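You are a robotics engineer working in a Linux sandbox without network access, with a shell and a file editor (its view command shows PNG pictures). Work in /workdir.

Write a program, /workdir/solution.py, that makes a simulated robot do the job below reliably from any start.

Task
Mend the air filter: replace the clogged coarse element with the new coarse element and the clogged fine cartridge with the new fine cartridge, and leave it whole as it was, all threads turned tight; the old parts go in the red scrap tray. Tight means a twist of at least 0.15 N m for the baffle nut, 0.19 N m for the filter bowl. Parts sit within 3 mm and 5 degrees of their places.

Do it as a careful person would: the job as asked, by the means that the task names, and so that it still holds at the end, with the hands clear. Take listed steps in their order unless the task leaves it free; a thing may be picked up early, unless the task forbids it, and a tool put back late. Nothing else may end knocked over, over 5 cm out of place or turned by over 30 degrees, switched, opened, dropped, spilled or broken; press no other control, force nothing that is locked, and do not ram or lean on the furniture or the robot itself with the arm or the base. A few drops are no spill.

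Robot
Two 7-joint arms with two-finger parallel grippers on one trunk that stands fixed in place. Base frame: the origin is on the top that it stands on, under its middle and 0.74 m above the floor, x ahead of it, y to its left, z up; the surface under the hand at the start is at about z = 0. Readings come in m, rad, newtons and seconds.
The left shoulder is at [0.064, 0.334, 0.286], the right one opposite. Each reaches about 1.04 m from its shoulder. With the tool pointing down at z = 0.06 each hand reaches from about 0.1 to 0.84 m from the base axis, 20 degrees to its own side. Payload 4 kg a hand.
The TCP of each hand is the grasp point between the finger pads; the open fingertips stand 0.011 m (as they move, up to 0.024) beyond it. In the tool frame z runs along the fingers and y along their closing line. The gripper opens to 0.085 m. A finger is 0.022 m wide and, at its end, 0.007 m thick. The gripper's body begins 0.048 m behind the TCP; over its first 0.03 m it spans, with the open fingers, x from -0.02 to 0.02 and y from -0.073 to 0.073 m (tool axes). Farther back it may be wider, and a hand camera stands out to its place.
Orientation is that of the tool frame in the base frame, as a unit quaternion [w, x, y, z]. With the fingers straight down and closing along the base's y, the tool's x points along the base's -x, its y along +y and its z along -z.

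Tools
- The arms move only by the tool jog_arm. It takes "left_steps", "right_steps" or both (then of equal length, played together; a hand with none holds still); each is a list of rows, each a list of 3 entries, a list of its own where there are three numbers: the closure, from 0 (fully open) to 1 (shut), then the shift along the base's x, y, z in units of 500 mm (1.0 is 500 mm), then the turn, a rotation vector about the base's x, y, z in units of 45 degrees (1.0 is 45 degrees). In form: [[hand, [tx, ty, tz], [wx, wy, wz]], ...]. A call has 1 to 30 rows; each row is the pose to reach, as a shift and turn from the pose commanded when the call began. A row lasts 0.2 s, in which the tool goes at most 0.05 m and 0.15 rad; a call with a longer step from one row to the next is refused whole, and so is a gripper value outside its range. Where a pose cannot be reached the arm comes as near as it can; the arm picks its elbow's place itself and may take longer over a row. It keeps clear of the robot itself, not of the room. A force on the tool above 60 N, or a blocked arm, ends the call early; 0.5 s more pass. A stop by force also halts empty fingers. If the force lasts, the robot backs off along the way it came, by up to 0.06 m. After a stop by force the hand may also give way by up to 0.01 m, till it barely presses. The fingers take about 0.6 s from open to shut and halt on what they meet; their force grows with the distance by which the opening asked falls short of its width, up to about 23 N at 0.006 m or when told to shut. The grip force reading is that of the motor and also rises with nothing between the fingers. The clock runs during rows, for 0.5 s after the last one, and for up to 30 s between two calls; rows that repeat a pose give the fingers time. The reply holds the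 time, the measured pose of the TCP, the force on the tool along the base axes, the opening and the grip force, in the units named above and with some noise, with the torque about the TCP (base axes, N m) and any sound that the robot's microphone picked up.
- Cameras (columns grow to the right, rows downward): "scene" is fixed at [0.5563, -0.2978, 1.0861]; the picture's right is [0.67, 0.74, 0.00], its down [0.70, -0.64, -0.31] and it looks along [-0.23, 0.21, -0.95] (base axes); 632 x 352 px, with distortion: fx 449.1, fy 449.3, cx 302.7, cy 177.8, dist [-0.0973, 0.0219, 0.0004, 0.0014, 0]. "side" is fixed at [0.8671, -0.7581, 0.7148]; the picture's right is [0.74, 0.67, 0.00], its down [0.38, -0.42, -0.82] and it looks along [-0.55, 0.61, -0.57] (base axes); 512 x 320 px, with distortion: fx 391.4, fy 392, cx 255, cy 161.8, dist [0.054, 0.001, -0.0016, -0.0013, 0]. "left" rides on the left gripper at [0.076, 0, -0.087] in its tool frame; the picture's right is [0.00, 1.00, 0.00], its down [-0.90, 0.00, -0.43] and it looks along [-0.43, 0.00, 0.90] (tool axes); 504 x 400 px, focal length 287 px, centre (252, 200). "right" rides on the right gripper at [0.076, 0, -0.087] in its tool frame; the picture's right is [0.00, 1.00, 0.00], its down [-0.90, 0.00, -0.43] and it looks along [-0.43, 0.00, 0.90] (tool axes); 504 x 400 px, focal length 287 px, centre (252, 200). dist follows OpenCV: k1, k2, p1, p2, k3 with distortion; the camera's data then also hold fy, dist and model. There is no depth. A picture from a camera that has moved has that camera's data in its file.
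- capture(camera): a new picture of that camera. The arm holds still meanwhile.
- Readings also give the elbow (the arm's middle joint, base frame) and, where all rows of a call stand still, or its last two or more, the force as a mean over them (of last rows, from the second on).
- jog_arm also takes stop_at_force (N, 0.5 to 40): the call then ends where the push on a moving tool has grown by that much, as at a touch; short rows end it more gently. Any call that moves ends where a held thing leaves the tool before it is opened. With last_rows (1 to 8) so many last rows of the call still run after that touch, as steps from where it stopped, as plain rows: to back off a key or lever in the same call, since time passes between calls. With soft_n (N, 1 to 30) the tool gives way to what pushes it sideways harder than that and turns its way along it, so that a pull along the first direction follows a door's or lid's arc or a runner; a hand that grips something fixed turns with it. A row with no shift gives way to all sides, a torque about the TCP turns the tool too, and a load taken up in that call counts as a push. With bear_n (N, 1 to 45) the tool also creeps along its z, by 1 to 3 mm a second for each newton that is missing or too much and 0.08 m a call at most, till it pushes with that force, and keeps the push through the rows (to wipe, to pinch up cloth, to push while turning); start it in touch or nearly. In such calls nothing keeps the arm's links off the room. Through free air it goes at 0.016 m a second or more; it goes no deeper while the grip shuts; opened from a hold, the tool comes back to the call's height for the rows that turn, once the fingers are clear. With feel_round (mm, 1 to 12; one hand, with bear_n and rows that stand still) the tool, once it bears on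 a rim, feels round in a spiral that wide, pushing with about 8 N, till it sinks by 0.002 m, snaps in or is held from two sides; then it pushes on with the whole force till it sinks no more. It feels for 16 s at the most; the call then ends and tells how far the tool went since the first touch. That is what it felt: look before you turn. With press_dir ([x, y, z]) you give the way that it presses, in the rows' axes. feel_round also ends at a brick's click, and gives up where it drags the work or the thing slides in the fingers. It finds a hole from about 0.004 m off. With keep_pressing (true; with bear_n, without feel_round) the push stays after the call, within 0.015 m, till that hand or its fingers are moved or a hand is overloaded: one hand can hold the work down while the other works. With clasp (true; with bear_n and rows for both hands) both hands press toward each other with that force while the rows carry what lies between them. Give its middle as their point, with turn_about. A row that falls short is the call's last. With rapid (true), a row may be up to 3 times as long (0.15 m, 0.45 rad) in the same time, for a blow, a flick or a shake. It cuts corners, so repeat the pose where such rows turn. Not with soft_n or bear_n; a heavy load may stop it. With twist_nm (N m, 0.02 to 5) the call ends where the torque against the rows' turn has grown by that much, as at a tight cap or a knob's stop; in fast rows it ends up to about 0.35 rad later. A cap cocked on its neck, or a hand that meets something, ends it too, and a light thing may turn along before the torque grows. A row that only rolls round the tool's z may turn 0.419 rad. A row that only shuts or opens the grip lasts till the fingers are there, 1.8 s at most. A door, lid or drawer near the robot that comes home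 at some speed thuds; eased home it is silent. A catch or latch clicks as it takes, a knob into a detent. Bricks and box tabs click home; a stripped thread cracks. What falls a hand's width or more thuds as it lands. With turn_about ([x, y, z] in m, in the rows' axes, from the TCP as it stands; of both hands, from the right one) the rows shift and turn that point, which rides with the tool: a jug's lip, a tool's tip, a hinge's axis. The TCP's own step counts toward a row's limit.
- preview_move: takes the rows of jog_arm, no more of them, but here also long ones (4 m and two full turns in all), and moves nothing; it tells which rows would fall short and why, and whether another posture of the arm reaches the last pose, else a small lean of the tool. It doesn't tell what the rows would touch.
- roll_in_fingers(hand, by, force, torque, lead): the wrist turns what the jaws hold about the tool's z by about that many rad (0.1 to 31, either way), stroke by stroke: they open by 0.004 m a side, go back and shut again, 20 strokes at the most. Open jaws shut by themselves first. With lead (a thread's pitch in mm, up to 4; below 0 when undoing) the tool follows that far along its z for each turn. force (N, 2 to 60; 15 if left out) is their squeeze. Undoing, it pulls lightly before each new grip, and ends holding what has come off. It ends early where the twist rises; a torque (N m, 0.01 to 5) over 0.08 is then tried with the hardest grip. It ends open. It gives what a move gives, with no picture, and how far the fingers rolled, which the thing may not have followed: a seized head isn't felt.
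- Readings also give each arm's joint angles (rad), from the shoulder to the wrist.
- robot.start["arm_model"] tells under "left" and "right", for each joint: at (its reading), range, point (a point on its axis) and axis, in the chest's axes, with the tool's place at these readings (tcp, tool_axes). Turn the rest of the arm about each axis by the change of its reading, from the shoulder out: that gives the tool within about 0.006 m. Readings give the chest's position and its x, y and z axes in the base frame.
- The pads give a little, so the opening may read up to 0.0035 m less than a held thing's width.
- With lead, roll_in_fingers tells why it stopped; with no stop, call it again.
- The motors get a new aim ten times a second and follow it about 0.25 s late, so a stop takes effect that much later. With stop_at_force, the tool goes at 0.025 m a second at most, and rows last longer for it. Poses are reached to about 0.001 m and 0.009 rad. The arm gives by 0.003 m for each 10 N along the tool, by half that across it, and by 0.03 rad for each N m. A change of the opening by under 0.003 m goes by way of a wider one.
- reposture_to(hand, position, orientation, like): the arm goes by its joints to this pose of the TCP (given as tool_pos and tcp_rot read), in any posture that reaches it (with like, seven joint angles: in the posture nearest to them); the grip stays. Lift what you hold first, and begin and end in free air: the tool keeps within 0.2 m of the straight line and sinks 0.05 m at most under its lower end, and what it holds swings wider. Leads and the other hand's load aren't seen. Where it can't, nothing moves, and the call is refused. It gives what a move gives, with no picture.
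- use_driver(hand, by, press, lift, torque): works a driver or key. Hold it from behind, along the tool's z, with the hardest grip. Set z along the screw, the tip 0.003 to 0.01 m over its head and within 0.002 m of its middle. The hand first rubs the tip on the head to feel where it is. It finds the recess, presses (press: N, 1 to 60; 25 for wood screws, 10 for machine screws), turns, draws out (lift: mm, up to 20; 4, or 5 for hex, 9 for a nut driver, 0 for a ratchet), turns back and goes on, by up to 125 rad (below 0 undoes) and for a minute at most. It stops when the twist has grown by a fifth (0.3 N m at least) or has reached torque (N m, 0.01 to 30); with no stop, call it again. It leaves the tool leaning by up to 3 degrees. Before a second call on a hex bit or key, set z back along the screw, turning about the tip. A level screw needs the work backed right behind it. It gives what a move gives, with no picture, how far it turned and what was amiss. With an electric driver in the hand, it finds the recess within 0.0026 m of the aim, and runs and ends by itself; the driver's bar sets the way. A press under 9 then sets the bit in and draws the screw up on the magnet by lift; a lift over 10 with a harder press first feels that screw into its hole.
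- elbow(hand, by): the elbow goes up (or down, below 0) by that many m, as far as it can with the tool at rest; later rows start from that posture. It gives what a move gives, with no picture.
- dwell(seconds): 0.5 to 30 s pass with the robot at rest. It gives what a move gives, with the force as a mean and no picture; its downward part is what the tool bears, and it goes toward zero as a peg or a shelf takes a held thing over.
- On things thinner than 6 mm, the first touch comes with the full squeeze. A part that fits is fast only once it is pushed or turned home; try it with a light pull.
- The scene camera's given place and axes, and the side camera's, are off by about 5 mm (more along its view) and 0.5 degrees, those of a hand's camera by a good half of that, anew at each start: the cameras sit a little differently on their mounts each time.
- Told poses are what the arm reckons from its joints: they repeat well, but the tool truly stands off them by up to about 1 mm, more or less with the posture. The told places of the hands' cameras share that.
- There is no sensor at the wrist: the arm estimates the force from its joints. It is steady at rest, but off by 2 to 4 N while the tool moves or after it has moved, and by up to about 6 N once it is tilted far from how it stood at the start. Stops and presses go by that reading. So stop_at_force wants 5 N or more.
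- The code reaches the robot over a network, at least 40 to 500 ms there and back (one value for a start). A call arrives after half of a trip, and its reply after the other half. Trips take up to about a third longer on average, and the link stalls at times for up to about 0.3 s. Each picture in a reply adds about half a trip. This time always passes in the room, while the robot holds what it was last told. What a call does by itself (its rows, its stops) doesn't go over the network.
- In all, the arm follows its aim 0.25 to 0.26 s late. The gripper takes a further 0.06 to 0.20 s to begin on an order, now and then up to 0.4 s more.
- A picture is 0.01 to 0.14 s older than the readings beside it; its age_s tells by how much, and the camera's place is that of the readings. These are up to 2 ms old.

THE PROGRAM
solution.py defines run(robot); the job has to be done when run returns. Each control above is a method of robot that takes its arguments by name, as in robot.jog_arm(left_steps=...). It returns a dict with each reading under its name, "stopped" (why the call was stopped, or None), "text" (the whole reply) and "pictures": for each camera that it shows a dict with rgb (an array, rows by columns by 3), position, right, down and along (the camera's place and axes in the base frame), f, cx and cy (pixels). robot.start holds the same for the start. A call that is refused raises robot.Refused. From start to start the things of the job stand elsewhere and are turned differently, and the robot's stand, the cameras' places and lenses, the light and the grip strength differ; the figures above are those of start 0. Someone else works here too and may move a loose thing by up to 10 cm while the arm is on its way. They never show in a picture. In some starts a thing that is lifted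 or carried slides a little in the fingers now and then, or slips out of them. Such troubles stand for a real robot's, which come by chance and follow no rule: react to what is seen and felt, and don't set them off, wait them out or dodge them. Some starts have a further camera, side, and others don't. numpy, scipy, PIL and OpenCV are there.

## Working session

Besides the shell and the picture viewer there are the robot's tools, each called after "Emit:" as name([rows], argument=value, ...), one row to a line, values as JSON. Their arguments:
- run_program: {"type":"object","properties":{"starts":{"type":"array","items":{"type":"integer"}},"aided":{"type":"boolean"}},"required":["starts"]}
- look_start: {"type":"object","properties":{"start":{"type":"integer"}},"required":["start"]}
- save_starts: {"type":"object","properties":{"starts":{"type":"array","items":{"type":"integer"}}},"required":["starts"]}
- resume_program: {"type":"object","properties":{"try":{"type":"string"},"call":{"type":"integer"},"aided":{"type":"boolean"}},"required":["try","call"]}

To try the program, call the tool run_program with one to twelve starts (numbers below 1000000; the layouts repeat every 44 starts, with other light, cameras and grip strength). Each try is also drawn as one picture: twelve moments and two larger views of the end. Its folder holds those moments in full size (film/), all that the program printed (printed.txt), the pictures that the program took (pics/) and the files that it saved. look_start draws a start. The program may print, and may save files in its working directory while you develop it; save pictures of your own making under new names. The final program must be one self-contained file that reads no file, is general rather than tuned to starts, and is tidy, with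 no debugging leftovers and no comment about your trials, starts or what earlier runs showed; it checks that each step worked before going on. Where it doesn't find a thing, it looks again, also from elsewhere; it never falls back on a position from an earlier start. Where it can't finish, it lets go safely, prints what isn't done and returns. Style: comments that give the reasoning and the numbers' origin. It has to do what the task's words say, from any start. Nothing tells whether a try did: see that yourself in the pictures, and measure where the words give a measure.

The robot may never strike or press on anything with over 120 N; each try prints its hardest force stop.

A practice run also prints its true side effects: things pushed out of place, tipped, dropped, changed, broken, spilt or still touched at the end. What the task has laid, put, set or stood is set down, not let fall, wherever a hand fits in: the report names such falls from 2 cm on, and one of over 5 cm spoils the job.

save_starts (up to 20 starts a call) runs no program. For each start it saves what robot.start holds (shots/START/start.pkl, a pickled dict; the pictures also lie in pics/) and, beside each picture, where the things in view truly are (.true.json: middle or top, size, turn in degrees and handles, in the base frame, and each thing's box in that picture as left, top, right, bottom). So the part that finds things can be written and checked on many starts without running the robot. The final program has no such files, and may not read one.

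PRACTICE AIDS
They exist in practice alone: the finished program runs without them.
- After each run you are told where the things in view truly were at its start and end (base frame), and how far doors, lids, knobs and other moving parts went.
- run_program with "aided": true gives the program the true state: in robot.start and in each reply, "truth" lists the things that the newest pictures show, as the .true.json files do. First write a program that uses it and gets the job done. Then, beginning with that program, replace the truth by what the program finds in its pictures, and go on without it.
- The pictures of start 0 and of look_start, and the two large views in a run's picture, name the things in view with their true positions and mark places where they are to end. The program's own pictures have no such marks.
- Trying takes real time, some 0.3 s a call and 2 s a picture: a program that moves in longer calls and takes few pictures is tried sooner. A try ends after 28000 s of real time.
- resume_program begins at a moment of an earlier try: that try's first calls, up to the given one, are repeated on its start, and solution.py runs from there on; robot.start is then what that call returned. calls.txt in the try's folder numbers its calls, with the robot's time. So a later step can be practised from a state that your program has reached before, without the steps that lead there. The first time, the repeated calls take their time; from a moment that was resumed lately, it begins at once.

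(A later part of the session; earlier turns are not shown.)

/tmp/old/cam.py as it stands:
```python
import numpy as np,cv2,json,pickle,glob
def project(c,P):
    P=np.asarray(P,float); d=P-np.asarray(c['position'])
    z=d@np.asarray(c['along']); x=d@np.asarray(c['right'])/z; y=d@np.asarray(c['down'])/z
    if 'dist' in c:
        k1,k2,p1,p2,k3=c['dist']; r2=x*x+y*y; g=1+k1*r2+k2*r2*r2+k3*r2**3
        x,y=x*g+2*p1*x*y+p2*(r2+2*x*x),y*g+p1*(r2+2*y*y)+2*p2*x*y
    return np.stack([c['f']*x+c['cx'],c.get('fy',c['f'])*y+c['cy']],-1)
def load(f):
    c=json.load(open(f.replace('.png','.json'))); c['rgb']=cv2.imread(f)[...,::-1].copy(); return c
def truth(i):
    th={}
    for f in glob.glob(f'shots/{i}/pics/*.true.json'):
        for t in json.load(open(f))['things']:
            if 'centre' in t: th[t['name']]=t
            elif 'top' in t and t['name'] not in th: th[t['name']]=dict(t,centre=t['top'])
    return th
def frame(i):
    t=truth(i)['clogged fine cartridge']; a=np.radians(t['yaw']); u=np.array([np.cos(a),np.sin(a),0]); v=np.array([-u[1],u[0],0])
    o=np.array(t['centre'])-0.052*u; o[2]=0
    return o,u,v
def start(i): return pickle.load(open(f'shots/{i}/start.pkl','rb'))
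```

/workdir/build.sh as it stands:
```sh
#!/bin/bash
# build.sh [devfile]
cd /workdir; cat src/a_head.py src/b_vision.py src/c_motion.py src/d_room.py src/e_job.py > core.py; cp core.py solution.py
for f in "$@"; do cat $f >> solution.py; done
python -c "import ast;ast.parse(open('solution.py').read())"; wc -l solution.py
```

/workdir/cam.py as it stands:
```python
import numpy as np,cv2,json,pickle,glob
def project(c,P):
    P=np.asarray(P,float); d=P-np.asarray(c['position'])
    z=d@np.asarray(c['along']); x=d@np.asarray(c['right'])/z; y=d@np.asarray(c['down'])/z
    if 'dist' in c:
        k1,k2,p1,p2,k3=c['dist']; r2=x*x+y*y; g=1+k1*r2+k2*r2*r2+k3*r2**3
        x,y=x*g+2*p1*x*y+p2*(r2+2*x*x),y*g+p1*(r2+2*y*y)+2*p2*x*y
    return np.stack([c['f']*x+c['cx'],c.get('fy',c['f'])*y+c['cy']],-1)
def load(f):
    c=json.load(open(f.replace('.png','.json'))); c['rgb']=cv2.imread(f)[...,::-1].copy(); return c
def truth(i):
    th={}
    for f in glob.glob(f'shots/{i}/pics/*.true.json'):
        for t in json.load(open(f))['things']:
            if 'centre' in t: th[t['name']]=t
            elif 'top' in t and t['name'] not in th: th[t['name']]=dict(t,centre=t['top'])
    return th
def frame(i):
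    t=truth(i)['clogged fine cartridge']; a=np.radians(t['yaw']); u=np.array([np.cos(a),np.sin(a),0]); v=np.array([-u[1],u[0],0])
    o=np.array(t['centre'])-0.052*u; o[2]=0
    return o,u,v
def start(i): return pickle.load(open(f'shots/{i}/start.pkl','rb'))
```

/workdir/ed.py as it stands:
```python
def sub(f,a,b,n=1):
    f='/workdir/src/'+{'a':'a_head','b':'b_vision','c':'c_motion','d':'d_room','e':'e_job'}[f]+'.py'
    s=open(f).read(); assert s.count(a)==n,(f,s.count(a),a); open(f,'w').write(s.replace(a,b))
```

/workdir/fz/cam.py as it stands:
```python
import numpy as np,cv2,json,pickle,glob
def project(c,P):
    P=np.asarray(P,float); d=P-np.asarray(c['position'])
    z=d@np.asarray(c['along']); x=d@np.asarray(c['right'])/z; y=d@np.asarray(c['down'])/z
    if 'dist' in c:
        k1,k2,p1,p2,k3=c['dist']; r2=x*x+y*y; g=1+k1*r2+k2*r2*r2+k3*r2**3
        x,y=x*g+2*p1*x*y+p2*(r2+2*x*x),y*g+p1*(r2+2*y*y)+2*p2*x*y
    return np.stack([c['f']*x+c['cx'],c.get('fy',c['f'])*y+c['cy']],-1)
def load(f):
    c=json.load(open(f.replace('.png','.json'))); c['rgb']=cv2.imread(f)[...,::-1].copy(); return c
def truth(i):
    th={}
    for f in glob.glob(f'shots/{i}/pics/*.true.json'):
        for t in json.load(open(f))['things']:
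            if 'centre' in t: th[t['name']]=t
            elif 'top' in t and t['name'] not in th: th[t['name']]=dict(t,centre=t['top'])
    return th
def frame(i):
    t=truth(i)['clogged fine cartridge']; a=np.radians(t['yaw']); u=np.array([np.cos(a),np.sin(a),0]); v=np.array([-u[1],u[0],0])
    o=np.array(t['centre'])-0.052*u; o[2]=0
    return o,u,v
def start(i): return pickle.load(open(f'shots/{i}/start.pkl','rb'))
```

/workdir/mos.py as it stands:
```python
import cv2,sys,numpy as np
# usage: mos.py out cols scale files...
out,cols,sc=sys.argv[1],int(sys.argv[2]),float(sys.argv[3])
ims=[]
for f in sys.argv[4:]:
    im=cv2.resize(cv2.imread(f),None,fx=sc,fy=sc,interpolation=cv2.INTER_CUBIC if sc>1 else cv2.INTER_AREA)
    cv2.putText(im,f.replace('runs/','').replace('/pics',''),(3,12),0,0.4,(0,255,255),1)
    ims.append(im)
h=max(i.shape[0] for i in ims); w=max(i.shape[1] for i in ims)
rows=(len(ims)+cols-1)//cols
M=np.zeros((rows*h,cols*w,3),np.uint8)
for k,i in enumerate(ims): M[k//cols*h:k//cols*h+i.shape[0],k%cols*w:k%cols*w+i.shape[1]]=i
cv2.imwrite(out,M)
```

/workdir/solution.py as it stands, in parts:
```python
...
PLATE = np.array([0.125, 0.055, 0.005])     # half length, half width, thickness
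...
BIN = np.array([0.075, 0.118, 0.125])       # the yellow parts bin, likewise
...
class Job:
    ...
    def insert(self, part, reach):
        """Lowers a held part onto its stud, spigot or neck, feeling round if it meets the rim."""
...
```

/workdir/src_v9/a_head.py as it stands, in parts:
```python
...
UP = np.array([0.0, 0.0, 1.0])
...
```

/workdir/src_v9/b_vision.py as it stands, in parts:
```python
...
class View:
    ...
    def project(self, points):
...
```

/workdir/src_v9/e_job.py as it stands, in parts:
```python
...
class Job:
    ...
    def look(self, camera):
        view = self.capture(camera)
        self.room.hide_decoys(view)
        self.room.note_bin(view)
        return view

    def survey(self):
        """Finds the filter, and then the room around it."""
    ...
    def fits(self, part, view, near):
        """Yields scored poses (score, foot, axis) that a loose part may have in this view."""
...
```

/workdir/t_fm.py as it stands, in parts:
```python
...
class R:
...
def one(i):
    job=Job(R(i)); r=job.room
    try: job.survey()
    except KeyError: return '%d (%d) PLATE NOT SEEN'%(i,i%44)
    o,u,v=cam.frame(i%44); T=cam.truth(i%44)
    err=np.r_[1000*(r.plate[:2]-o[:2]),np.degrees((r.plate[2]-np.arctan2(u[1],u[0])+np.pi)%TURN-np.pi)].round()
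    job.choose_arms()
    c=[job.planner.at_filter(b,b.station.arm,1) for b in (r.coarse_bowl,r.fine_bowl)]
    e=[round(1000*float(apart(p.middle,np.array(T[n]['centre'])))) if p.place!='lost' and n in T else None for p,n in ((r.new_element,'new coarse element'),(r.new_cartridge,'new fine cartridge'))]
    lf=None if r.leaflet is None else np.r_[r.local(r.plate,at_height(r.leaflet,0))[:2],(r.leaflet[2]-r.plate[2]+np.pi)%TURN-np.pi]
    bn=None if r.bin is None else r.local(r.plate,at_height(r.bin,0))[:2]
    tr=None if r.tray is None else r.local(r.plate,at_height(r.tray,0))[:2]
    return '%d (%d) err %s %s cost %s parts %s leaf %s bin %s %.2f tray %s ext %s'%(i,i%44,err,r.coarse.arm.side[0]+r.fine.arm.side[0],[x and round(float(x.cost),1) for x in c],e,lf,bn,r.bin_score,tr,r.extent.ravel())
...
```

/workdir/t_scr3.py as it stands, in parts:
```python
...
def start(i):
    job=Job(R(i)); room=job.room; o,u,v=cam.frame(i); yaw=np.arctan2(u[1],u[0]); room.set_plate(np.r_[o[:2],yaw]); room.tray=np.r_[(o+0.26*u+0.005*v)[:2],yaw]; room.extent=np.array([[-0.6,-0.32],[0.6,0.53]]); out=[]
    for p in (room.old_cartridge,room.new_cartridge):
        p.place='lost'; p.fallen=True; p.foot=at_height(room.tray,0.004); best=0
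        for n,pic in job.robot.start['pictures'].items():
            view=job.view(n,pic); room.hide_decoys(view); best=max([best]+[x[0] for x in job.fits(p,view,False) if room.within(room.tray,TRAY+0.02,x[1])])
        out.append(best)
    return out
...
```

View /workdir/v/m.png

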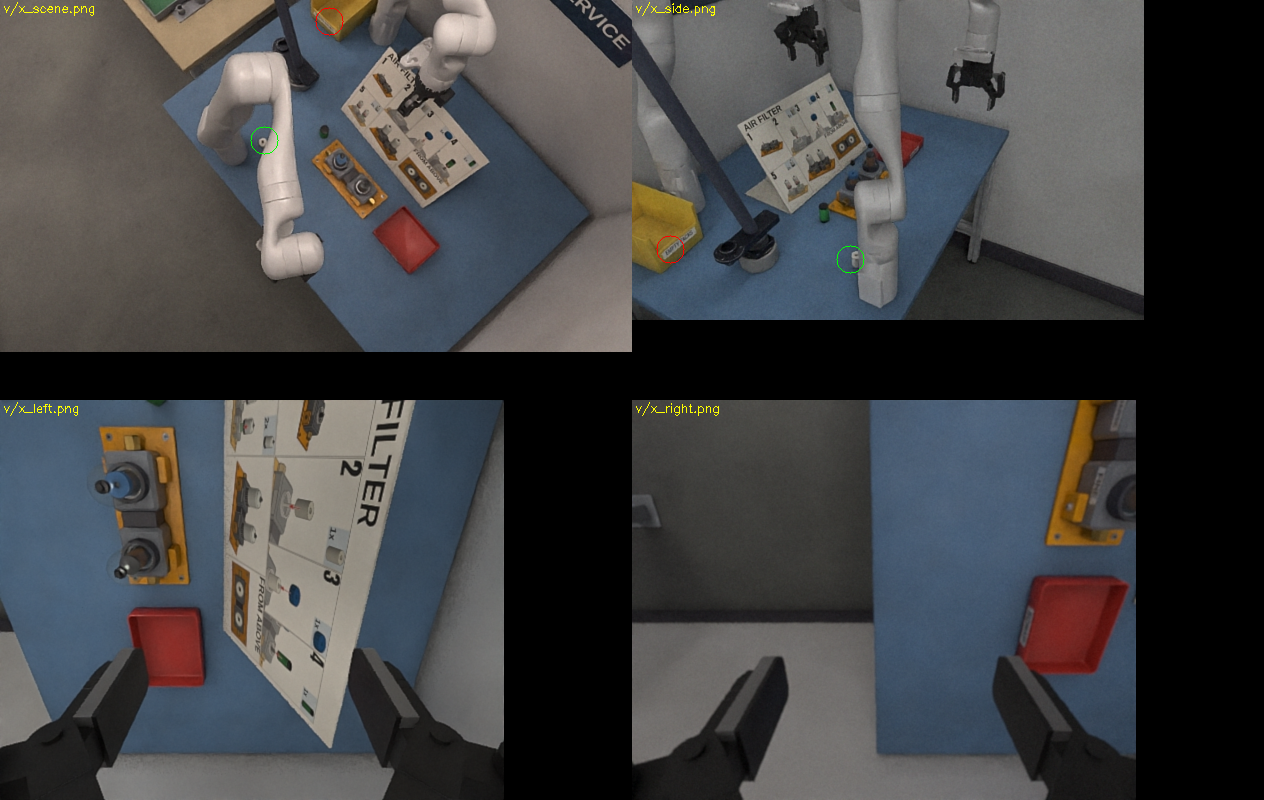

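```bash
cd /workdir && python - <<'EOF'
import sys; sys.path.insert(0,'/workdir')
from ed import sub
sub('d','''        # Corners of the plate and the bin pass for clogged parts, so these are searched last.
        for pose, size in ((self.plate, PLATE), (self.bin, BIN)):
            if pose is not None and "brown" in part.colours and not part.elusive:
''','''        # Corners of the plate and the bin, and the bin's label, pass for parts; these come last.
        for pose, size, like in ((self.plate, PLATE, ["brown"]), (self.bin, BIN, ["brown", "white"])):
            if pose is not None and part.colours[0] in like and not part.elusive:
''')
EOF
./build.sh; awk 'length>100' solution.py; python t_fm.py '[13235]'; grep -n -B14 -A22 "SETBACK" runs/058_start4066/log.txt | cut -c1-120 | tail -24; cat runs/051_start2219/printed.txt runs/053_start2263/printed.txt runs/054_start4022/printed.txt | grep -o "the [a-z]* arm has no free way[^]]*"
```

```text
2345 solution.py
        for pose, size, like in ((self.plate, PLATE, ["brown"]), (self.bin, BIN, ["brown", "white"])):
13235 (35) err [ 3. -3. -0.] rr cost [1.4, 1.4] parts [13, 5] leaf [ 0.01  0.12 -0.04] bin [-0.46  0.39] 0.62 tray [0.26 0.01] ext [-0.61 -0.33  0.61  0.53]
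78- 68  229.2 drive<go<make_way<travel r p(0.0587 -0.6301 0.4395) y-0.04 tl0.003 o0.0852 F(1 1 -2) T-0.13 q3 0.32 q7 -1.
79:SETBACK the left arm has no free way to [ 0.19 -0.37  0.1 ]
80-RECOVER
81- 69  231.6 feel_to<back_out<recover<recover l p(0.1999 -0.1179 0.2103) y2.56 tl0.004 o0.0259 F(2 2 -2) T-0.01 q3 0.01
82- 70  234.8 drive<go<travel<set_down l p(0.3194 0.0403 0.1043) y2.75 tl0.002 o0.0259 F(-1 1 -2) T0.20 q3 0.09 q7 -0.38
83- 71  234.8 capture<look<look_around<set_down capture {'camera': 'left'}
84- 72  236.2 drive<go<travel<set_down l p(0.3201 0.0396 0.1051) y2.75 tl0.006 o0.0259 F(2 -0 -3) T0.07 q3 0.09 q7 -0.37
85- 73  239.9 feel_to<probe<lower<touch_down l p(0.3203 0.0400 0.0394) y2.75 tl0.006 o0.0259 F(1 1 0) T0.16 q3 0.07 q7 -
86- 74  241.0 open<let_go<touch_down<set_down l p(0.3204 0.0399 0.0393) y2.75 tl0.006 o0.0420 F(1 0 -0) T0.17 q3 0.07 q7
87- 75  242.0 glide<let_go<touch_down<set_down l p(0.3200 0.0393 0.1055) y2.75 tl0.006 o0.0420 F(2 1 -2) T-0.03 q3 0.08 
88- 76  243.5 open<approach<fetch<scrap r p(0.0597 -0.6303 0.4395) y-0.03 tl0.003 o0.0480 F(1 1 -2) T-0.09 q3 0.32 q7 -1
89- 77  245.0 reposture<drive<go<make_way l:repo p(0.3198 0.0395 0.1351) y2.75 tl0.006 o0.0420 F(1 3 -3) T-0.08 q3 0.09 
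90- 78  247.2 reposture<drive<go<make_way l:repo p(0.4493 0.2060 0.1809) y-3.11 tl0.019 o0.0420 F(-0 1 -1) T0.09 q3 0.06
91- 79  249.6 reposture<drive<go<make_way l:repo p(0.4701 0.4250 0.2315) y-2.69 tl0.014 o0.0420 F(0 2 -1) T-0.03 q3 0.06
92- 80  251.9 reposture<drive<go<make_way l:repo p(0.3654 0.6247 0.2844) y-2.26 tl0.012 o0.0420 F(1 0 -3) T0.00 q3 0.01 
93- 81  254.1 reposture<drive<go<make_way l:repo p(0.1688 0.7363 0.3403) y-1.83 tl0.006 o0.0420 F(1 2 -1) T0.10 q3 0.04 
94- 82  254.9 glide<drive<go<make_way l p(0.1693 0.7351 0.3397) y-1.83 tl0.006 o0.0420 F(0 -0 -1) T0.12 q3 0.04 q7 0.01 
95- 83  257.2 reposture<drive<go<travel r:repo p(0.2740 -0.6151 0.3795) y0.77 tl0.032 o0.0485 F(0 1 -3) T-0.12 q3 0.22 q
96- 84  259.6 reposture<drive<go<travel r:repo p(0.4433 -0.4473 0.3113) y1.56 tl0.040 o0.0480 F(-1 1 -2) T-0.10 q3 0.17 
97- 85  261.8 reposture<drive<go<travel r:repo p(0.4695 -0.1895 0.2387) y2.36 tl0.031 o0.0480 F(0 -0 -1) T-0.04 q3 0.08 
98- 86  264.1 reposture<drive<go<travel r:repo p(0.3198 0.0402 0.1646) y3.14 tl0.004 o0.0480 F(1 -0 -2) T-0.31 q3 0.00 q
99- 87  265.2 reposture<drive<go<travel r:repo p(0.3199 0.0401 0.1343) y3.14 tl0.003 o0.0480 F(0 0 -0) T-0.25 q3 -0.00 q
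100- 88  266.0 glide<drive<go<travel r p(0.3200 0.0400 0.1357) y-3.14 tl0.006 o0.0485 F(0 2 -0) T-0.29 q3 -0.00 q7 -0.95
101- 89  266.0 capture<look<look_around<fetch capture {'camera': 'right'}
the left arm has no free way to [ 0.19 -0.37  0.1 
the left arm has no free way to [ 0.18 -0.38  0.1 
the left arm has no free way to [ 0.19 -0.38  0.1 
the left arm has no free way to [ 0.2  -0.41  0.1 
```

```bash
cd /workdir && python - <<'EOF'
import sys; sys.path.insert(0,'/workdir')
from ed import sub
sub('d','''        for pose, size, like in ((self.plate, PLATE, ["brown"]), (self.bin, BIN, ["brown", "white"])):
            if pose is not None and part.colours[0] in like and not part.elusive:
''','''        lures = (self.plate, PLATE, ["brown"]), (self.bin, BIN, ["brown", "white"])
        for pose, size, colours in lures:
            if pose is not None and part.colours[0] in colours and not part.elusive:
''')
EOF
./build.sh; awk 'length>100' solution.py; python -m pyflakes solution.py 2>&1 | head; python t_fm.py '[13235,4020]' | cut -c1-80; python mock.py '[0,16]' | cut -c1-80; cp solution.py cand_062.py; grep -n "def survey" -A18 solution.py
```

```text
2346 solution.py
python3.13: No module named pyflakes
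13235 (35) err [ 3. -3. -0.] rr cost [1.4, 1.4] parts [13, 5] leaf [ 0.01  0.12 
4020 (16) err [-1. -7. -0.] ll cost [4.7, 1.4] parts [6, 22] leaf [-0.13  0.2  -
Both inserts are replaced, all threads are tight, the old parts are scrapped.
== 0 t 812 calls 251 cpu 11 q3 1.15 rep 22 ['right', 'right'] [ 1. 11.  0.] (Tru
Both inserts are replaced, all threads are tight, the old parts are scrapped.
== 16 t 847 calls 264 cpu 9 q3 0.87 rep 22 ['left', 'left'] [ 1.  4. -1.] (True,
1689:    def survey(self):
1690-        """Finds the filter, and then the room around it."""
1691-        room = self.room
1692-        for _ in range(5):
1693-            # Each further look is from elsewhere: drawn in high up and turned, the arms show more.
1694-            for arm in self.arms if self.surveys else ():
1695-                ahead = (0.2 + 0.05 * ((self.surveys - 1) % 5), 0, 0)
1696-                self.move_high(arm, at_height(arm.chain.points[1], 0.42) + ahead, self.surveys - 1)
1697-            self.surveys += 1
1698-            views = {name: self.capture(name) for name in self.robot.start["pictures"]}
1699-            plate = find_plate(views.values())
1700-            if plate is not None:
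1701-                room.set_plate(plate)
1702-                return self.map_room(views)
1703-        raise Setback("the filter is nowhere to be seen")
1704-
1705-    def map_room(self, views):
1706-        """Lines the fixed cameras up with the plate, and finds all else that these views show."""
1707-        room = self.room
```

Emit:
run_program(starts=[13235,4038,4039,4040,4041,4042,4043,4044,4045,4046,4047,4064])

```text
start 13235: the program ran to its end; ended at 802 s after 271 calls; force stops 0; side effects: none; picture: runs/062_start13235/film.png
truly, at the start (base frame, m): new coarse element middle [0.104, -0.239, 0.017], turned 150.0 degrees; new fine cartridge middle [0.205, -0.066, 0.028], turned -69.0 degrees; baffle nut middle [0.318, -0.1, 0.102], turned 0.0 degrees; filter bowl middle [0.318, -0.1, 0.109], turned 0.0 degrees; filter bowl middle [0.422, -0.1, 0.109], turned 0.0 degrees; clogged coarse element middle [0.318, -0.1, 0.079], turned 0.0 degrees; clogged fine cartridge middle [0.422, -0.1, 0.09], turned 0.0 degrees; red scrap tray top [0.63, -0.095, 0.004], turned 0.0 degrees; filter leaflet middle [0.388, 0.12, 0.133], turned -3.0 degrees
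truly, at the end (base frame, m): new coarse element middle [0.318, -0.1, 0.079], turned 120.0 degrees; new fine cartridge middle [0.422, -0.1, 0.09], turned -126.0 degrees; baffle nut middle [0.318, -0.1, 0.102], turned 41.0 degrees; filter bowl middle [0.318, -0.1, 0.109], turned 101.0 degrees; filter bowl middle [0.422, -0.1, 0.109], turned 128.0 degrees; clogged coarse element middle [0.611, -0.099, 0.021], turned -11.0 degrees; clogged fine cartridge middle [0.663, -0.097, 0.032], turned -79.0 degrees; red scrap tray top [0.63, -0.095, 0.004], turned 0.0 degrees; filter leaflet middle [0.388, 0.12, 0.133], turned -3.0 degrees; red scrap tray middle [0.63, -0.095, 0.018], turned 0.0 degrees
Both inserts are replaced, all threads are tight, the old parts are scrapped.

start 4038: the program ran to its end; ended at 847 s after 301 calls; force stops 0; side effects: none; picture: runs/062_start4038/film.png
truly, at the start (base frame, m): new coarse element middle [0.484, -0.198, 0.017], turned 151.0 degrees; new fine cartridge middle [0.41, 0.038, 0.028], turned -19.0 degrees; baffle nut middle [0.318, -0.1, 0.102], turned 0.0 degrees; filter bowl middle [0.318, -0.1, 0.109], turned 0.0 degrees; filter bowl middle [0.422, -0.1, 0.109], turned 0.0 degrees; clogged coarse element middle [0.318, -0.1, 0.079], turned 0.0 degrees; clogged fine cartridge middle [0.422, -0.1, 0.09], turned 0.0 degrees; red scrap tray top [0.63, -0.095, 0.004], turned 0.0 degrees; filter leaflet middle [0.372, 0.241, 0.133], turned 15.0 degrees; red scrap tray middle [0.63, -0.095, 0.018], turned 0.0 degrees
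truly, at the end (base frame, m): new coarse element middle [0.317, -0.101, 0.079], turned 176.0 degrees; new fine cartridge middle [0.422, -0.099, 0.09], turned -55.0 degrees; baffle nut middle [0.318, -0.1, 0.102], turned 24.0 degrees; filter bowl middle [0.318, -0.1, 0.109], turned 23.0 degrees; filter bowl middle [0.422, -0.1, 0.109], turned 115.0 degrees; clogged coarse element middle [0.613, -0.095, 0.021], turned -11.0 degrees; clogged fine cartridge middle [0.669, -0.096, 0.032], turned -67.0 degrees; red scrap tray top [0.63, -0.095, 0.004], turned 0.0 degrees; filter leaflet middle [0.372, 0.241, 0.133], turned 15.0 degrees; red scrap tray middle [0.63, -0.095, 0.018], turned 0.0 degrees
Both inserts are replaced, all threads are tight, the old parts are scrapped.

start 4039: the program ran to its end; ended at 838 s after 308 calls; force stops 0; side effects: none; picture: runs/062_start4039/film.png
truly, at the start (base frame, m): new coarse element middle [0.104, -0.239, 0.017], turned 150.0 degrees; new fine cartridge middle [0.205, -0.066, 0.028], turned -69.0 degrees; baffle nut middle [0.318, -0.1, 0.102], turned 0.0 degrees; filter bowl middle [0.318, -0.1, 0.109], turned 0.0 degrees; filter bowl middle [0.422, -0.1, 0.109], turned 0.0 degrees; clogged coarse element middle [0.318, -0.1, 0.079], turned 0.0 degrees; clogged fine cartridge middle [0.422, -0.1, 0.09], turned 0.0 degrees; red scrap tray top [0.63, -0.095, 0.004], turned 0.0 degrees; filter leaflet middle [0.388, 0.12, 0.133], turned -3.0 degrees
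truly, at the end (base frame, m): new coarse element middle [0.318, -0.1, 0.079], turned 128.0 degrees; new fine cartridge middle [0.422, -0.099, 0.09], turned -159.0 degrees; baffle nut middle [0.318, -0.1, 0.102], turned 54.0 degrees; filter bowl middle [0.318, -0.1, 0.109], turned -10.0 degrees; filter bowl middle [0.422, -0.1, 0.109], turned 123.0 degrees; clogged coarse element middle [0.616, -0.091, 0.021], turned -11.0 degrees; clogged fine cartridge middle [0.676, -0.097, 0.032], turned -67.0 degrees; red scrap tray top [0.63, -0.095, 0.004], turned 0.0 degrees; filter leaflet middle [0.388, 0.12, 0.133], turned -3.0 degrees; red scrap tray middle [0.63, -0.095, 0.018], turned 0.0 degrees
Both inserts are replaced, all threads are tight, the old parts are scrapped.

start 4040: the program ran to its end; ended at 832 s after 272 calls; force stops 0; side effects: none; picture: runs/062_start4040/film.png
truly, at the start (base frame, m): new coarse element middle [0.174, -0.084, 0.017], turned 100.0 degrees; new fine cartridge middle [0.204, -0.149, 0.028], turned 160.0 degrees; baffle nut middle [0.318, -0.1, 0.102], turned 0.0 degrees; filter bowl middle [0.318, -0.1, 0.109], turned 0.0 degrees; filter bowl middle [0.422, -0.1, 0.109], turned 0.0 degrees; clogged coarse element middle [0.318, -0.1, 0.079], turned 0.0 degrees; clogged fine cartridge middle [0.422, -0.1, 0.09], turned 0.0 degrees; red scrap tray top [0.63, -0.095, 0.004], turned 0.0 degrees; filter leaflet middle [0.387, 0.177, 0.133], turned -21.0 degrees; red scrap tray middle [0.63, -0.095, 0.018], turned 0.0 degrees
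truly, at the end (base frame, m): new coarse element middle [0.318, -0.1, 0.079], turned 78.0 degrees; new fine cartridge middle [0.422, -0.1, 0.09], turned 95.0 degrees; baffle nut middle [0.318, -0.1, 0.102], turned 56.0 degrees; filter bowl middle [0.318, -0.1, 0.109], turned -32.0 degrees; filter bowl middle [0.422, -0.1, 0.109], turned 79.0 degrees; clogged coarse element middle [0.614, -0.095, 0.021], turned -11.0 degrees; clogged fine cartridge middle [0.674, -0.093, 0.032], turned -90.0 degrees; red scrap tray top [0.63, -0.095, 0.004], turned 0.0 degrees; filter leaflet middle [0.387, 0.177, 0.133], turned -21.0 degrees; red scrap tray middle [0.63, -0.095, 0.018], turned 0.0 degrees
Both inserts are replaced, all threads are tight, the old parts are scrapped.

start 4041: the program ran to its end; ended at 820 s after 294 calls; force stops 0; side effects: none; picture: runs/062_start4041/film.png
truly, at the start (base frame, m): new coarse element middle [0.152, 0.294, 0.017], turned -4.0 degrees; new fine cartridge middle [0.216, 0.272, 0.028], turned 14.0 degrees; baffle nut middle [0.2, 0.082, 0.102], turned -90.0 degrees; filter bowl middle [0.2, 0.082, 0.109], turned -90.0 degrees; filter bowl middle [0.2, -0.022, 0.109], turned -90.0 degrees; clogged coarse element middle [0.2, 0.082, 0.079], turned -90.0 degrees; clogged fine cartridge middle [0.2, -0.022, 0.09], turned -90.0 degrees; red scrap tray top [0.205, -0.23, 0.004], turned -90.0 degrees; filter leaflet middle [0.505, 0.04, 0.133], turned -98.0 degrees
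truly, at the end (base frame, m): new coarse element middle [0.199, 0.082, 0.079], turned 47.0 degrees; new fine cartridge middle [0.199, -0.022, 0.09], turned 14.0 degrees; baffle nut middle [0.2, 0.082, 0.102], turned -126.0 degrees; filter bowl middle [0.2, 0.082, 0.109], turned 74.0 degrees; filter bowl middle [0.2, -0.022, 0.109], turned 81.0 degrees; clogged coarse element middle [0.221, -0.21, 0.021], turned 165.0 degrees; clogged fine cartridge middle [0.205, -0.175, 0.032], turned -101.0 degrees; red scrap tray top [0.205, -0.23, 0.004], turned -90.0 degrees; filter leaflet middle [0.505, 0.04, 0.133], turned -98.0 degrees; red scrap tray middle [0.205, -0.23, 0.018], turned -90.0 degrees
Both inserts are replaced, all threads are tight, the old parts are scrapped.

start 4042: the program ran to its end; ended at 757 s after 260 calls; force stops 0; side effects: none; picture: runs/062_start4042/film.png
truly, at the start (base frame, m): new coarse element middle [0.313, -0.23, 0.017], turned 88.0 degrees; new fine cartridge middle [0.302, -0.004, 0.028], turned 89.0 degrees; baffle nut middle [0.318, -0.1, 0.102], turned 0.0 degrees; filter bowl middle [0.318, -0.1, 0.109], turned 0.0 degrees; filter bowl middle [0.422, -0.1, 0.109], turned 0.0 degrees; clogged coarse element middle [0.318, -0.1, 0.079], turned 0.0 degrees; clogged fine cartridge middle [0.422, -0.1, 0.09], turned 0.0 degrees; red scrap tray top [0.63, -0.095, 0.004], turned 0.0 degrees; filter leaflet middle [0.412, 0.196, 0.133], turned -15.0 degrees; red scrap tray middle [0.63, -0.095, 0.018], turned 0.0 degrees
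truly, at the end (base frame, m): new coarse element middle [0.318, -0.101, 0.079], turned 98.0 degrees; new fine cartridge middle [0.423, -0.1, 0.09], turned 44.0 degrees; baffle nut middle [0.318, -0.1, 0.102], turned 55.0 degrees; filter bowl middle [0.318, -0.1, 0.109], turned 14.0 degrees; filter bowl middle [0.422, -0.1, 0.109], turned 136.0 degrees; clogged coarse element middle [0.607, -0.096, 0.021], turned -67.0 degrees; clogged fine cartridge middle [0.668, -0.092, 0.032], turned -90.0 degrees; red scrap tray top [0.63, -0.095, 0.004], turned 0.0 degrees; filter leaflet middle [0.412, 0.196, 0.133], turned -15.0 degrees; red scrap tray middle [0.63, -0.095, 0.018], turned 0.0 degrees
Both inserts are replaced, all threads are tight, the old parts are scrapped.

start 4043: the program ran to its end; ended at 849 s after 278 calls; force stops 0; side effects: none; picture: runs/062_start4043/film.png
truly, at the start (base frame, m): new coarse element middle [0.35, 0.18, 0.017], turned -154.0 degrees; new fine cartridge middle [0.043, 0.245, 0.028], turned 68.0 degrees; baffle nut middle [0.2, 0.082, 0.102], turned -90.0 degrees; filter bowl middle [0.2, 0.082, 0.109], turned -90.0 degrees; filter bowl middle [0.2, -0.022, 0.109], turned -90.0 degrees; clogged coarse element middle [0.2, 0.082, 0.079], turned -90.0 degrees; clogged fine cartridge middle [0.2, -0.022, 0.09], turned -90.0 degrees; red scrap tray top [0.205, -0.23, 0.004], turned -90.0 degrees; filter leaflet middle [0.537, -0.04, 0.133], turned -104.0 degrees
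truly, at the end (base frame, m): new coarse element middle [0.2, 0.082, 0.079], turned 129.0 degrees; new fine cartridge middle [0.2, -0.023, 0.09], turned 45.0 degrees; baffle nut middle [0.2, 0.082, 0.102], turned -139.0 degrees; filter bowl middle [0.2, 0.082, 0.109], turned -42.0 degrees; filter bowl middle [0.2, -0.022, 0.109], turned 47.0 degrees; clogged coarse element middle [0.204, -0.208, 0.021], turned -101.0 degrees; clogged fine cartridge middle [0.206, -0.265, 0.032], turned -158.0 degrees; red scrap tray top [0.205, -0.23, 0.004], turned -90.0 degrees; filter leaflet middle [0.537, -0.04, 0.133], turned -104.0 degrees; red scrap tray middle [0.205, -0.23, 0.018], turned -90.0 degrees
Both inserts are replaced, all threads are tight, the old parts are scrapped.

start 4044: the program ran to its end; ended at 892 s after 295 calls; force stops 0; side effects: none; picture: runs/062_start4044/film.png
truly, at the start (base frame, m): new coarse element middle [0.2, 0.283, 0.017], turned -175.0 degrees; new fine cartridge middle [0.27, 0.276, 0.028], turned 64.0 degrees; baffle nut middle [0.2, 0.082, 0.102], turned -90.0 degrees; filter bowl middle [0.2, 0.082, 0.109], turned -90.0 degrees; filter bowl middle [0.2, -0.022, 0.109], turned -90.0 degrees; clogged coarse element middle [0.2, 0.082, 0.079], turned -90.0 degrees; clogged fine cartridge middle [0.2, -0.022, 0.09], turned -90.0 degrees; red scrap tray top [0.205, -0.23, 0.004], turned -90.0 degrees; filter leaflet middle [0.474, 0.154, 0.133], turned -77.0 degrees; red scrap tray middle [0.205, -0.23, 0.018], turned -90.0 degrees; parts bin middle [0.6, 0.49, 0.063], turned -87.0 degrees
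truly, at the end (base frame, m): new coarse element middle [0.2, 0.083, 0.079], turned -119.0 degrees; new fine cartridge middle [0.2, -0.023, 0.09], turned 40.0 degrees; baffle nut middle [0.2, 0.082, 0.102], turned -52.0 degrees; filter bowl middle [0.2, 0.082, 0.109], turned -111.0 degrees; filter bowl middle [0.2, -0.022, 0.109], turned 17.0 degrees; clogged coarse element middle [0.219, -0.205, 0.021], turned 159.0 degrees; clogged fine cartridge middle [0.202, -0.176, 0.032], turned -90.0 degrees; red scrap tray top [0.205, -0.23, 0.004], turned -90.0 degrees; filter leaflet middle [0.474, 0.154, 0.133], turned -77.0 degrees; red scrap tray middle [0.205, -0.23, 0.018], turned -90.0 degrees
Both inserts are replaced, all threads are tight, the old parts are scrapped.

start 4045: the program ran to its end; ended at 733 s after 257 calls; force stops 0; side effects: none; picture: runs/062_start4045/film.png
truly, at the start (base frame, m): new coarse element middle [0.025, -0.125, 0.017], turned -61.0 degrees; new fine cartridge middle [0.288, 0.183, 0.028], turned -124.0 degrees; baffle nut middle [0.2, -0.118, 0.102], turned -90.0 degrees; filter bowl middle [0.2, -0.118, 0.109], turned -90.0 degrees; filter bowl middle [0.2, -0.222, 0.109], turned -90.0 degrees; clogged coarse element middle [0.2, -0.118, 0.079], turned -90.0 degrees; clogged fine cartridge middle [0.2, -0.222, 0.09], turned -90.0 degrees; red scrap tray top [0.205, -0.43, 0.004], turned -90.0 degrees; filter leaflet middle [0.537, -0.079, 0.133], turned -82.0 degrees
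truly, at the end (base frame, m): new coarse element middle [0.2, -0.118, 0.079], turned -73.0 degrees; new fine cartridge middle [0.2, -0.222, 0.09], turned 164.0 degrees; baffle nut middle [0.2, -0.118, 0.102], turned -68.0 degrees; filter bowl middle [0.2, -0.118, 0.109], turned -47.0 degrees; filter bowl middle [0.2, -0.222, 0.109], turned 48.0 degrees; clogged coarse element middle [0.188, -0.375, 0.021], turned -146.0 degrees; clogged fine cartridge middle [0.205, -0.419, 0.032], turned -126.0 degrees; red scrap tray top [0.205, -0.431, 0.004], turned -90.0 degrees; filter leaflet middle [0.537, -0.079, 0.133], turned -82.0 degrees; red scrap tray middle [0.205, -0.431, 0.018], turned -90.0 degrees
Both inserts are replaced, all threads are tight, the old parts are scrapped.

start 4046: the program ran to its end; ended at 878 s after 309 calls; force stops 0; side effects: none; picture: runs/062_start4046/film.png
truly, at the start (base frame, m): new coarse element middle [0.244, 0.192, 0.017], turned 52.0 degrees; new fine cartridge middle [0.294, 0.028, 0.028], turned -55.0 degrees; baffle nut middle [0.2, 0.082, 0.102], turned -90.0 degrees; filter bowl middle [0.2, 0.082, 0.109], turned -90.0 degrees; filter bowl middle [0.2, -0.022, 0.109], turned -90.0 degrees; clogged coarse element middle [0.2, 0.082, 0.079], turned -90.0 degrees; clogged fine cartridge middle [0.2, -0.022, 0.09], turned -90.0 degrees; red scrap tray top [0.205, -0.23, 0.004], turned -90.0 degrees; filter leaflet middle [0.492, 0.043, 0.133], turned -92.0 degrees; red scrap tray middle [0.205, -0.23, 0.018], turned -90.0 degrees
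truly, at the end (base frame, m): new coarse element middle [0.2, 0.082, 0.079], turned 13.0 degrees; new fine cartridge middle [0.201, -0.022, 0.09], turned -67.0 degrees; baffle nut middle [0.2, 0.082, 0.102], turned -130.0 degrees; filter bowl middle [0.2, 0.082, 0.109], turned 23.0 degrees; filter bowl middle [0.2, -0.022, 0.109], turned 57.0 degrees; clogged coarse element middle [0.2, -0.206, 0.021], turned -101.0 degrees; clogged fine cartridge middle [0.205, -0.262, 0.032], turned -157.0 degrees; red scrap tray top [0.205, -0.23, 0.004], turned -90.0 degrees; filter leaflet middle [0.492, 0.043, 0.133], turned -92.0 degrees; red scrap tray middle [0.205, -0.23, 0.018], turned -90.0 degrees
Both inserts are replaced, all threads are tight, the old parts are scrapped.

start 4047: the program ran to its end; ended at 868 s after 282 calls; force stops 0; side effects: none; picture: runs/062_start4047/film.png
truly, at the start (base frame, m): new coarse element middle [0.056, -0.123, 0.017], turned 173.0 degrees; new fine cartridge middle [0.287, 0.229, 0.028], turned -144.0 degrees; baffle nut middle [0.2, -0.018, 0.102], turned -90.0 degrees; filter bowl middle [0.2, -0.018, 0.109], turned -90.0 degrees; filter bowl middle [0.2, -0.122, 0.109], turned -90.0 degrees; clogged coarse element middle [0.2, -0.018, 0.079], turned -90.0 degrees; clogged fine cartridge middle [0.2, -0.122, 0.09], turned -90.0 degrees; red scrap tray top [0.205, -0.33, 0.004], turned -90.0 degrees; filter leaflet middle [0.492, -0.11, 0.133], turned -83.0 degrees; red scrap tray middle [0.205, -0.33, 0.018], turned -90.0 degrees
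truly, at the end (base frame, m): new coarse element middle [0.2, -0.017, 0.079], turned -143.0 degrees; new fine cartridge middle [0.2, -0.122, 0.09], turned -167.0 degrees; baffle nut middle [0.2, -0.018, 0.102], turned -69.0 degrees; filter bowl middle [0.2, -0.018, 0.109], turned -77.0 degrees; filter bowl middle [0.2, -0.122, 0.109], turned 103.0 degrees; clogged coarse element middle [0.203, -0.305, 0.021], turned -79.0 degrees; clogged fine cartridge middle [0.205, -0.365, 0.032], turned -146.0 degrees; red scrap tray top [0.205, -0.33, 0.004], turned -90.0 degrees; filter leaflet middle [0.492, -0.11, 0.133], turned -83.0 degrees; red scrap tray middle [0.205, -0.33, 0.018], turned -90.0 degrees
Both inserts are replaced, all threads are tight, the old parts are scrapped.

start 4064: the program ran to its end; ended at 820 s after 289 calls; force stops 0; side effects: none; picture: runs/062_start4064/film.png
truly, at the start (base frame, m): new coarse element middle [0.259, -0.229, 0.017], turned 135.0 degrees; new fine cartridge middle [0.262, -0.388, 0.028], turned -74.0 degrees; baffle nut middle [0.15, -0.232, 0.102], turned 90.0 degrees; filter bowl middle [0.15, -0.232, 0.109], turned 90.0 degrees; filter bowl middle [0.15, -0.128, 0.109], turned 90.0 degrees; clogged coarse element middle [0.15, -0.232, 0.079], turned 90.0 degrees; clogged fine cartridge middle [0.15, -0.128, 0.09], turned 90.0 degrees; red scrap tray top [0.145, 0.08, 0.004], turned 90.0 degrees
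truly, at the end (base frame, m): new coarse element middle [0.15, -0.232, 0.079], turned 125.0 degrees; new fine cartridge middle [0.15, -0.129, 0.09], turned -97.0 degrees; baffle nut middle [0.15, -0.232, 0.102], turned -139.0 degrees; filter bowl middle [0.15, -0.232, 0.109], turned -156.0 degrees; filter bowl middle [0.15, -0.128, 0.109], turned 158.0 degrees; clogged coarse element middle [0.141, 0.062, 0.021], turned 45.0 degrees; clogged fine cartridge middle [0.179, 0.062, 0.032], turned 124.0 degrees; red scrap tray top [0.145, 0.08, 0.004], turned 90.0 degrees; filter leaflet middle [-0.13, -0.298, 0.133], turned 83.0 degrees; parts bin middle [-0.25, -0.64, 0.063], turned 93.0 degrees; red scrap tray middle [0.145, 0.08, 0.018], turned 90.0 degrees
Both inserts are replaced, all threads are tight, the old parts are scrapped.
```

```bash
cd /workdir && rm -rf src_v10; cp -r src src_v10; n=0; m=0; for d in runs/0[4-6]*; do if [ -d $d/pics ]; then if ls $d/pics/000_side.png >/dev/null 2>&1; then n=$((n+1)); else m=$((m+1)); echo -n "$d "; fi; fi; done; echo; echo with $n without $m; for d in shots/*; do [ -f $d/pics/000_side.png ] || echo -n "$d "; done; grep -l "side" dev_*.py
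```

```text
runs/040_start2215 
with 153 without 1
dev_bowl.py
dev_collect.py
dev_flip.py
dev_margin.py
dev_plug.py
dev_prev.py
dev_res.py
dev_slide.py
```

View /workdir/runs/062_start4064/film.png

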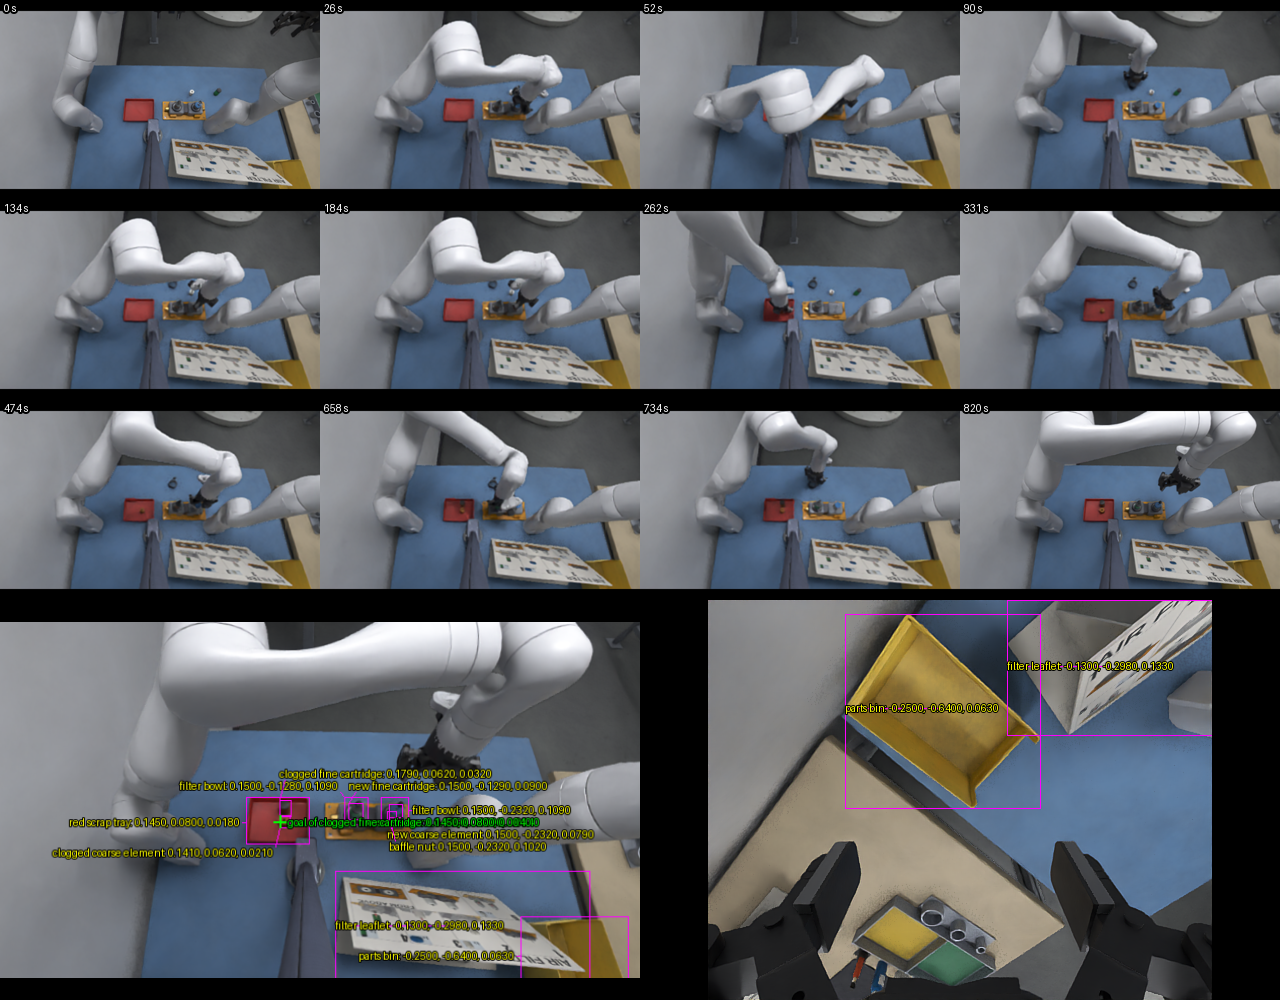

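```bash
cd /workdir && cat > t_fm2.py <<'EOF'
import t_fm
from t_fm import *
_i=R.__init__
def init(s,i): _i(s,i); del s.start['pictures']['side']
R.__init__=init
import re
ids=sorted(int(d.split('/')[1]) for d in glob.glob('shots/*') if d.split('/')[1].isdigit())
n=0
with multiprocessing.Pool(2) as P:
    for l in P.imap(one,ids):
        n+=1
        if 'NOT SEEN' in l: print(l); continue
        err=[abs(float(x)) for x in re.search(r'err \[(.*?)\]',l).group(1).split()]
        parts=eval(re.search(r'parts (\[.*?\])',l).group(1))
        if max(err[:2])>22 or err[2]>4 or 'leaf None' in l or 'tray None' in l or any(p and p>35 for p in parts): print(re.sub(' +',' ',l)[:150])
print(n)
EOF
time python t_fm2.py
```

```text
15 (15) err [6. 1. 1.] rr cost [1.5, 1.5] parts [267, 4] leaf [-0.09 0.2 0.06] bin [-0.45 0.39] 1.00 tray [0.26 0. ] ext [-0.6 -0.32 0.6 0.52]
22 (22) err [-6. -2. 0.] rr cost [1.5, 1.5] parts [190, 4] leaf [0.05 0.19 0.15] bin None 0.20 tray [0.26 0. ] ext [-0.59 -0.32 0.6 0.53]
11104 (16) err [-6. -5. 1.] ll cost [5.1, 1.4] parts [14, 10] leaf [-0.13 0.19 -0.12] bin [-0.45 0.41] 0.57 tray None ext [-0.6 -0.32 0.59 0.52]
12352 (32) err [-14. 6. -0.] ll cost [1.4, 1.7] parts [13, 16] leaf [-0.03 0.24 -0.39] bin [-0.46 0.42] 0.68 tray None ext [-0.6 -0.31 0.59 0.55]
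101
real	2m14.462s
user	4m10.540s
sys	0m13.246s
```

```bash
cd /workdir && cat > dev_noside.py <<'EOF'
_run0 = run
def run(robot):
    global find_plate
    start = dict(robot.start); start["pictures"] = {k: v for k, v in start["pictures"].items() if k != "side"}
    class NoSide:
        def __getattr__(s, n): return start if n == "start" else getattr(robot, n)
    real, left = find_plate, [int(start["pictures"]["scene"]["rgb"][100:110, 100:110].sum()) % 4]
    print("blind surveys", left[0])
    def blind(views):
        left[0] -= 1
        return real(views) if left[0] < 0 else None
    find_plate = blind
    _run0(NoSide())
EOF
./build.sh dev_log.py dev_noside.py; cat > /tmp/t1.py <<'EOF'
import sys; sys.path.insert(0,'/workdir')
from t_fm import *
for i in (15,22):
    ro=R(i); del ro.start['pictures']['side']
    job=Job(ro); r=job.room; job.survey(); p=r.new_element; print(p.middle,p.axis,cam.truth(i%44)['new coarse element']['centre'])
    views={n:job.look(n) for n in job.robot.start['pictures']}
    for n,v in views.items():
        q=replace(p,foot=None,place='lost',axis=UP)
        f=sorted(job.fits(q,v,False),key=lambda x:-x[0])[:2]; print(n,[(round(float(a),2),b.round(3)) for a,b,c in f])
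        im=job.robot.start['pictures'][n]['rgb'][...,::-1].copy()
        for P,c in((p.middle,(0,0,255)),(np.array(cam.truth(i%44)['new coarse element']['centre']),(0,255,0))): cv2.circle(im,tuple(np.clip(v.project(P),-999,999).astype(int).tolist()),14,c,1)
        cv2.imwrite(f'v/x_{i}_{n}.png',im)
EOF
python /tmp/t1.py; python mos.py v/m.png 3 0.75 v/x_15_scene.png v/x_15_left.png v/x_15_right.png v/x_22_scene.png v/x_22_left.png v/x_22_right.png
```

```text
2418 solution.py
[0.11 0.09 0.02] [0. 0. 1.] [0.229, 0.331, 0.017]
scene [(0.36, array([0.1 , 0.08, 0.01])), (0.33, array([0.1, 0.1, 0. ]))]
right [(0.6, array([ 0.42, -0.03,  0.  ])), (0.57, array([ 0.42, -0.04,  0.01]))]
left [(0.36, array([0.41, 0.26, 0.  ])), (0.33, array([0.41, 0.14, 0.  ]))]
[ 0.31 -0.23  0.02] [0. 0. 1.] [0.118, -0.24, 0.017]
scene [(0.4, array([-0.07,  0.17,  0.01])), (0.34, array([ 0.29, -0.25,  0.01]))]
right [(0.38, array([ 0.34, -0.01,  0.  ])), (0.34, array([ 0.65, -0.15,  0.  ]))]
left [(0.62, array([0.59, 0.12, 0.  ])), (0.52, array([0.6 , 0.13, 0.01]))]
```

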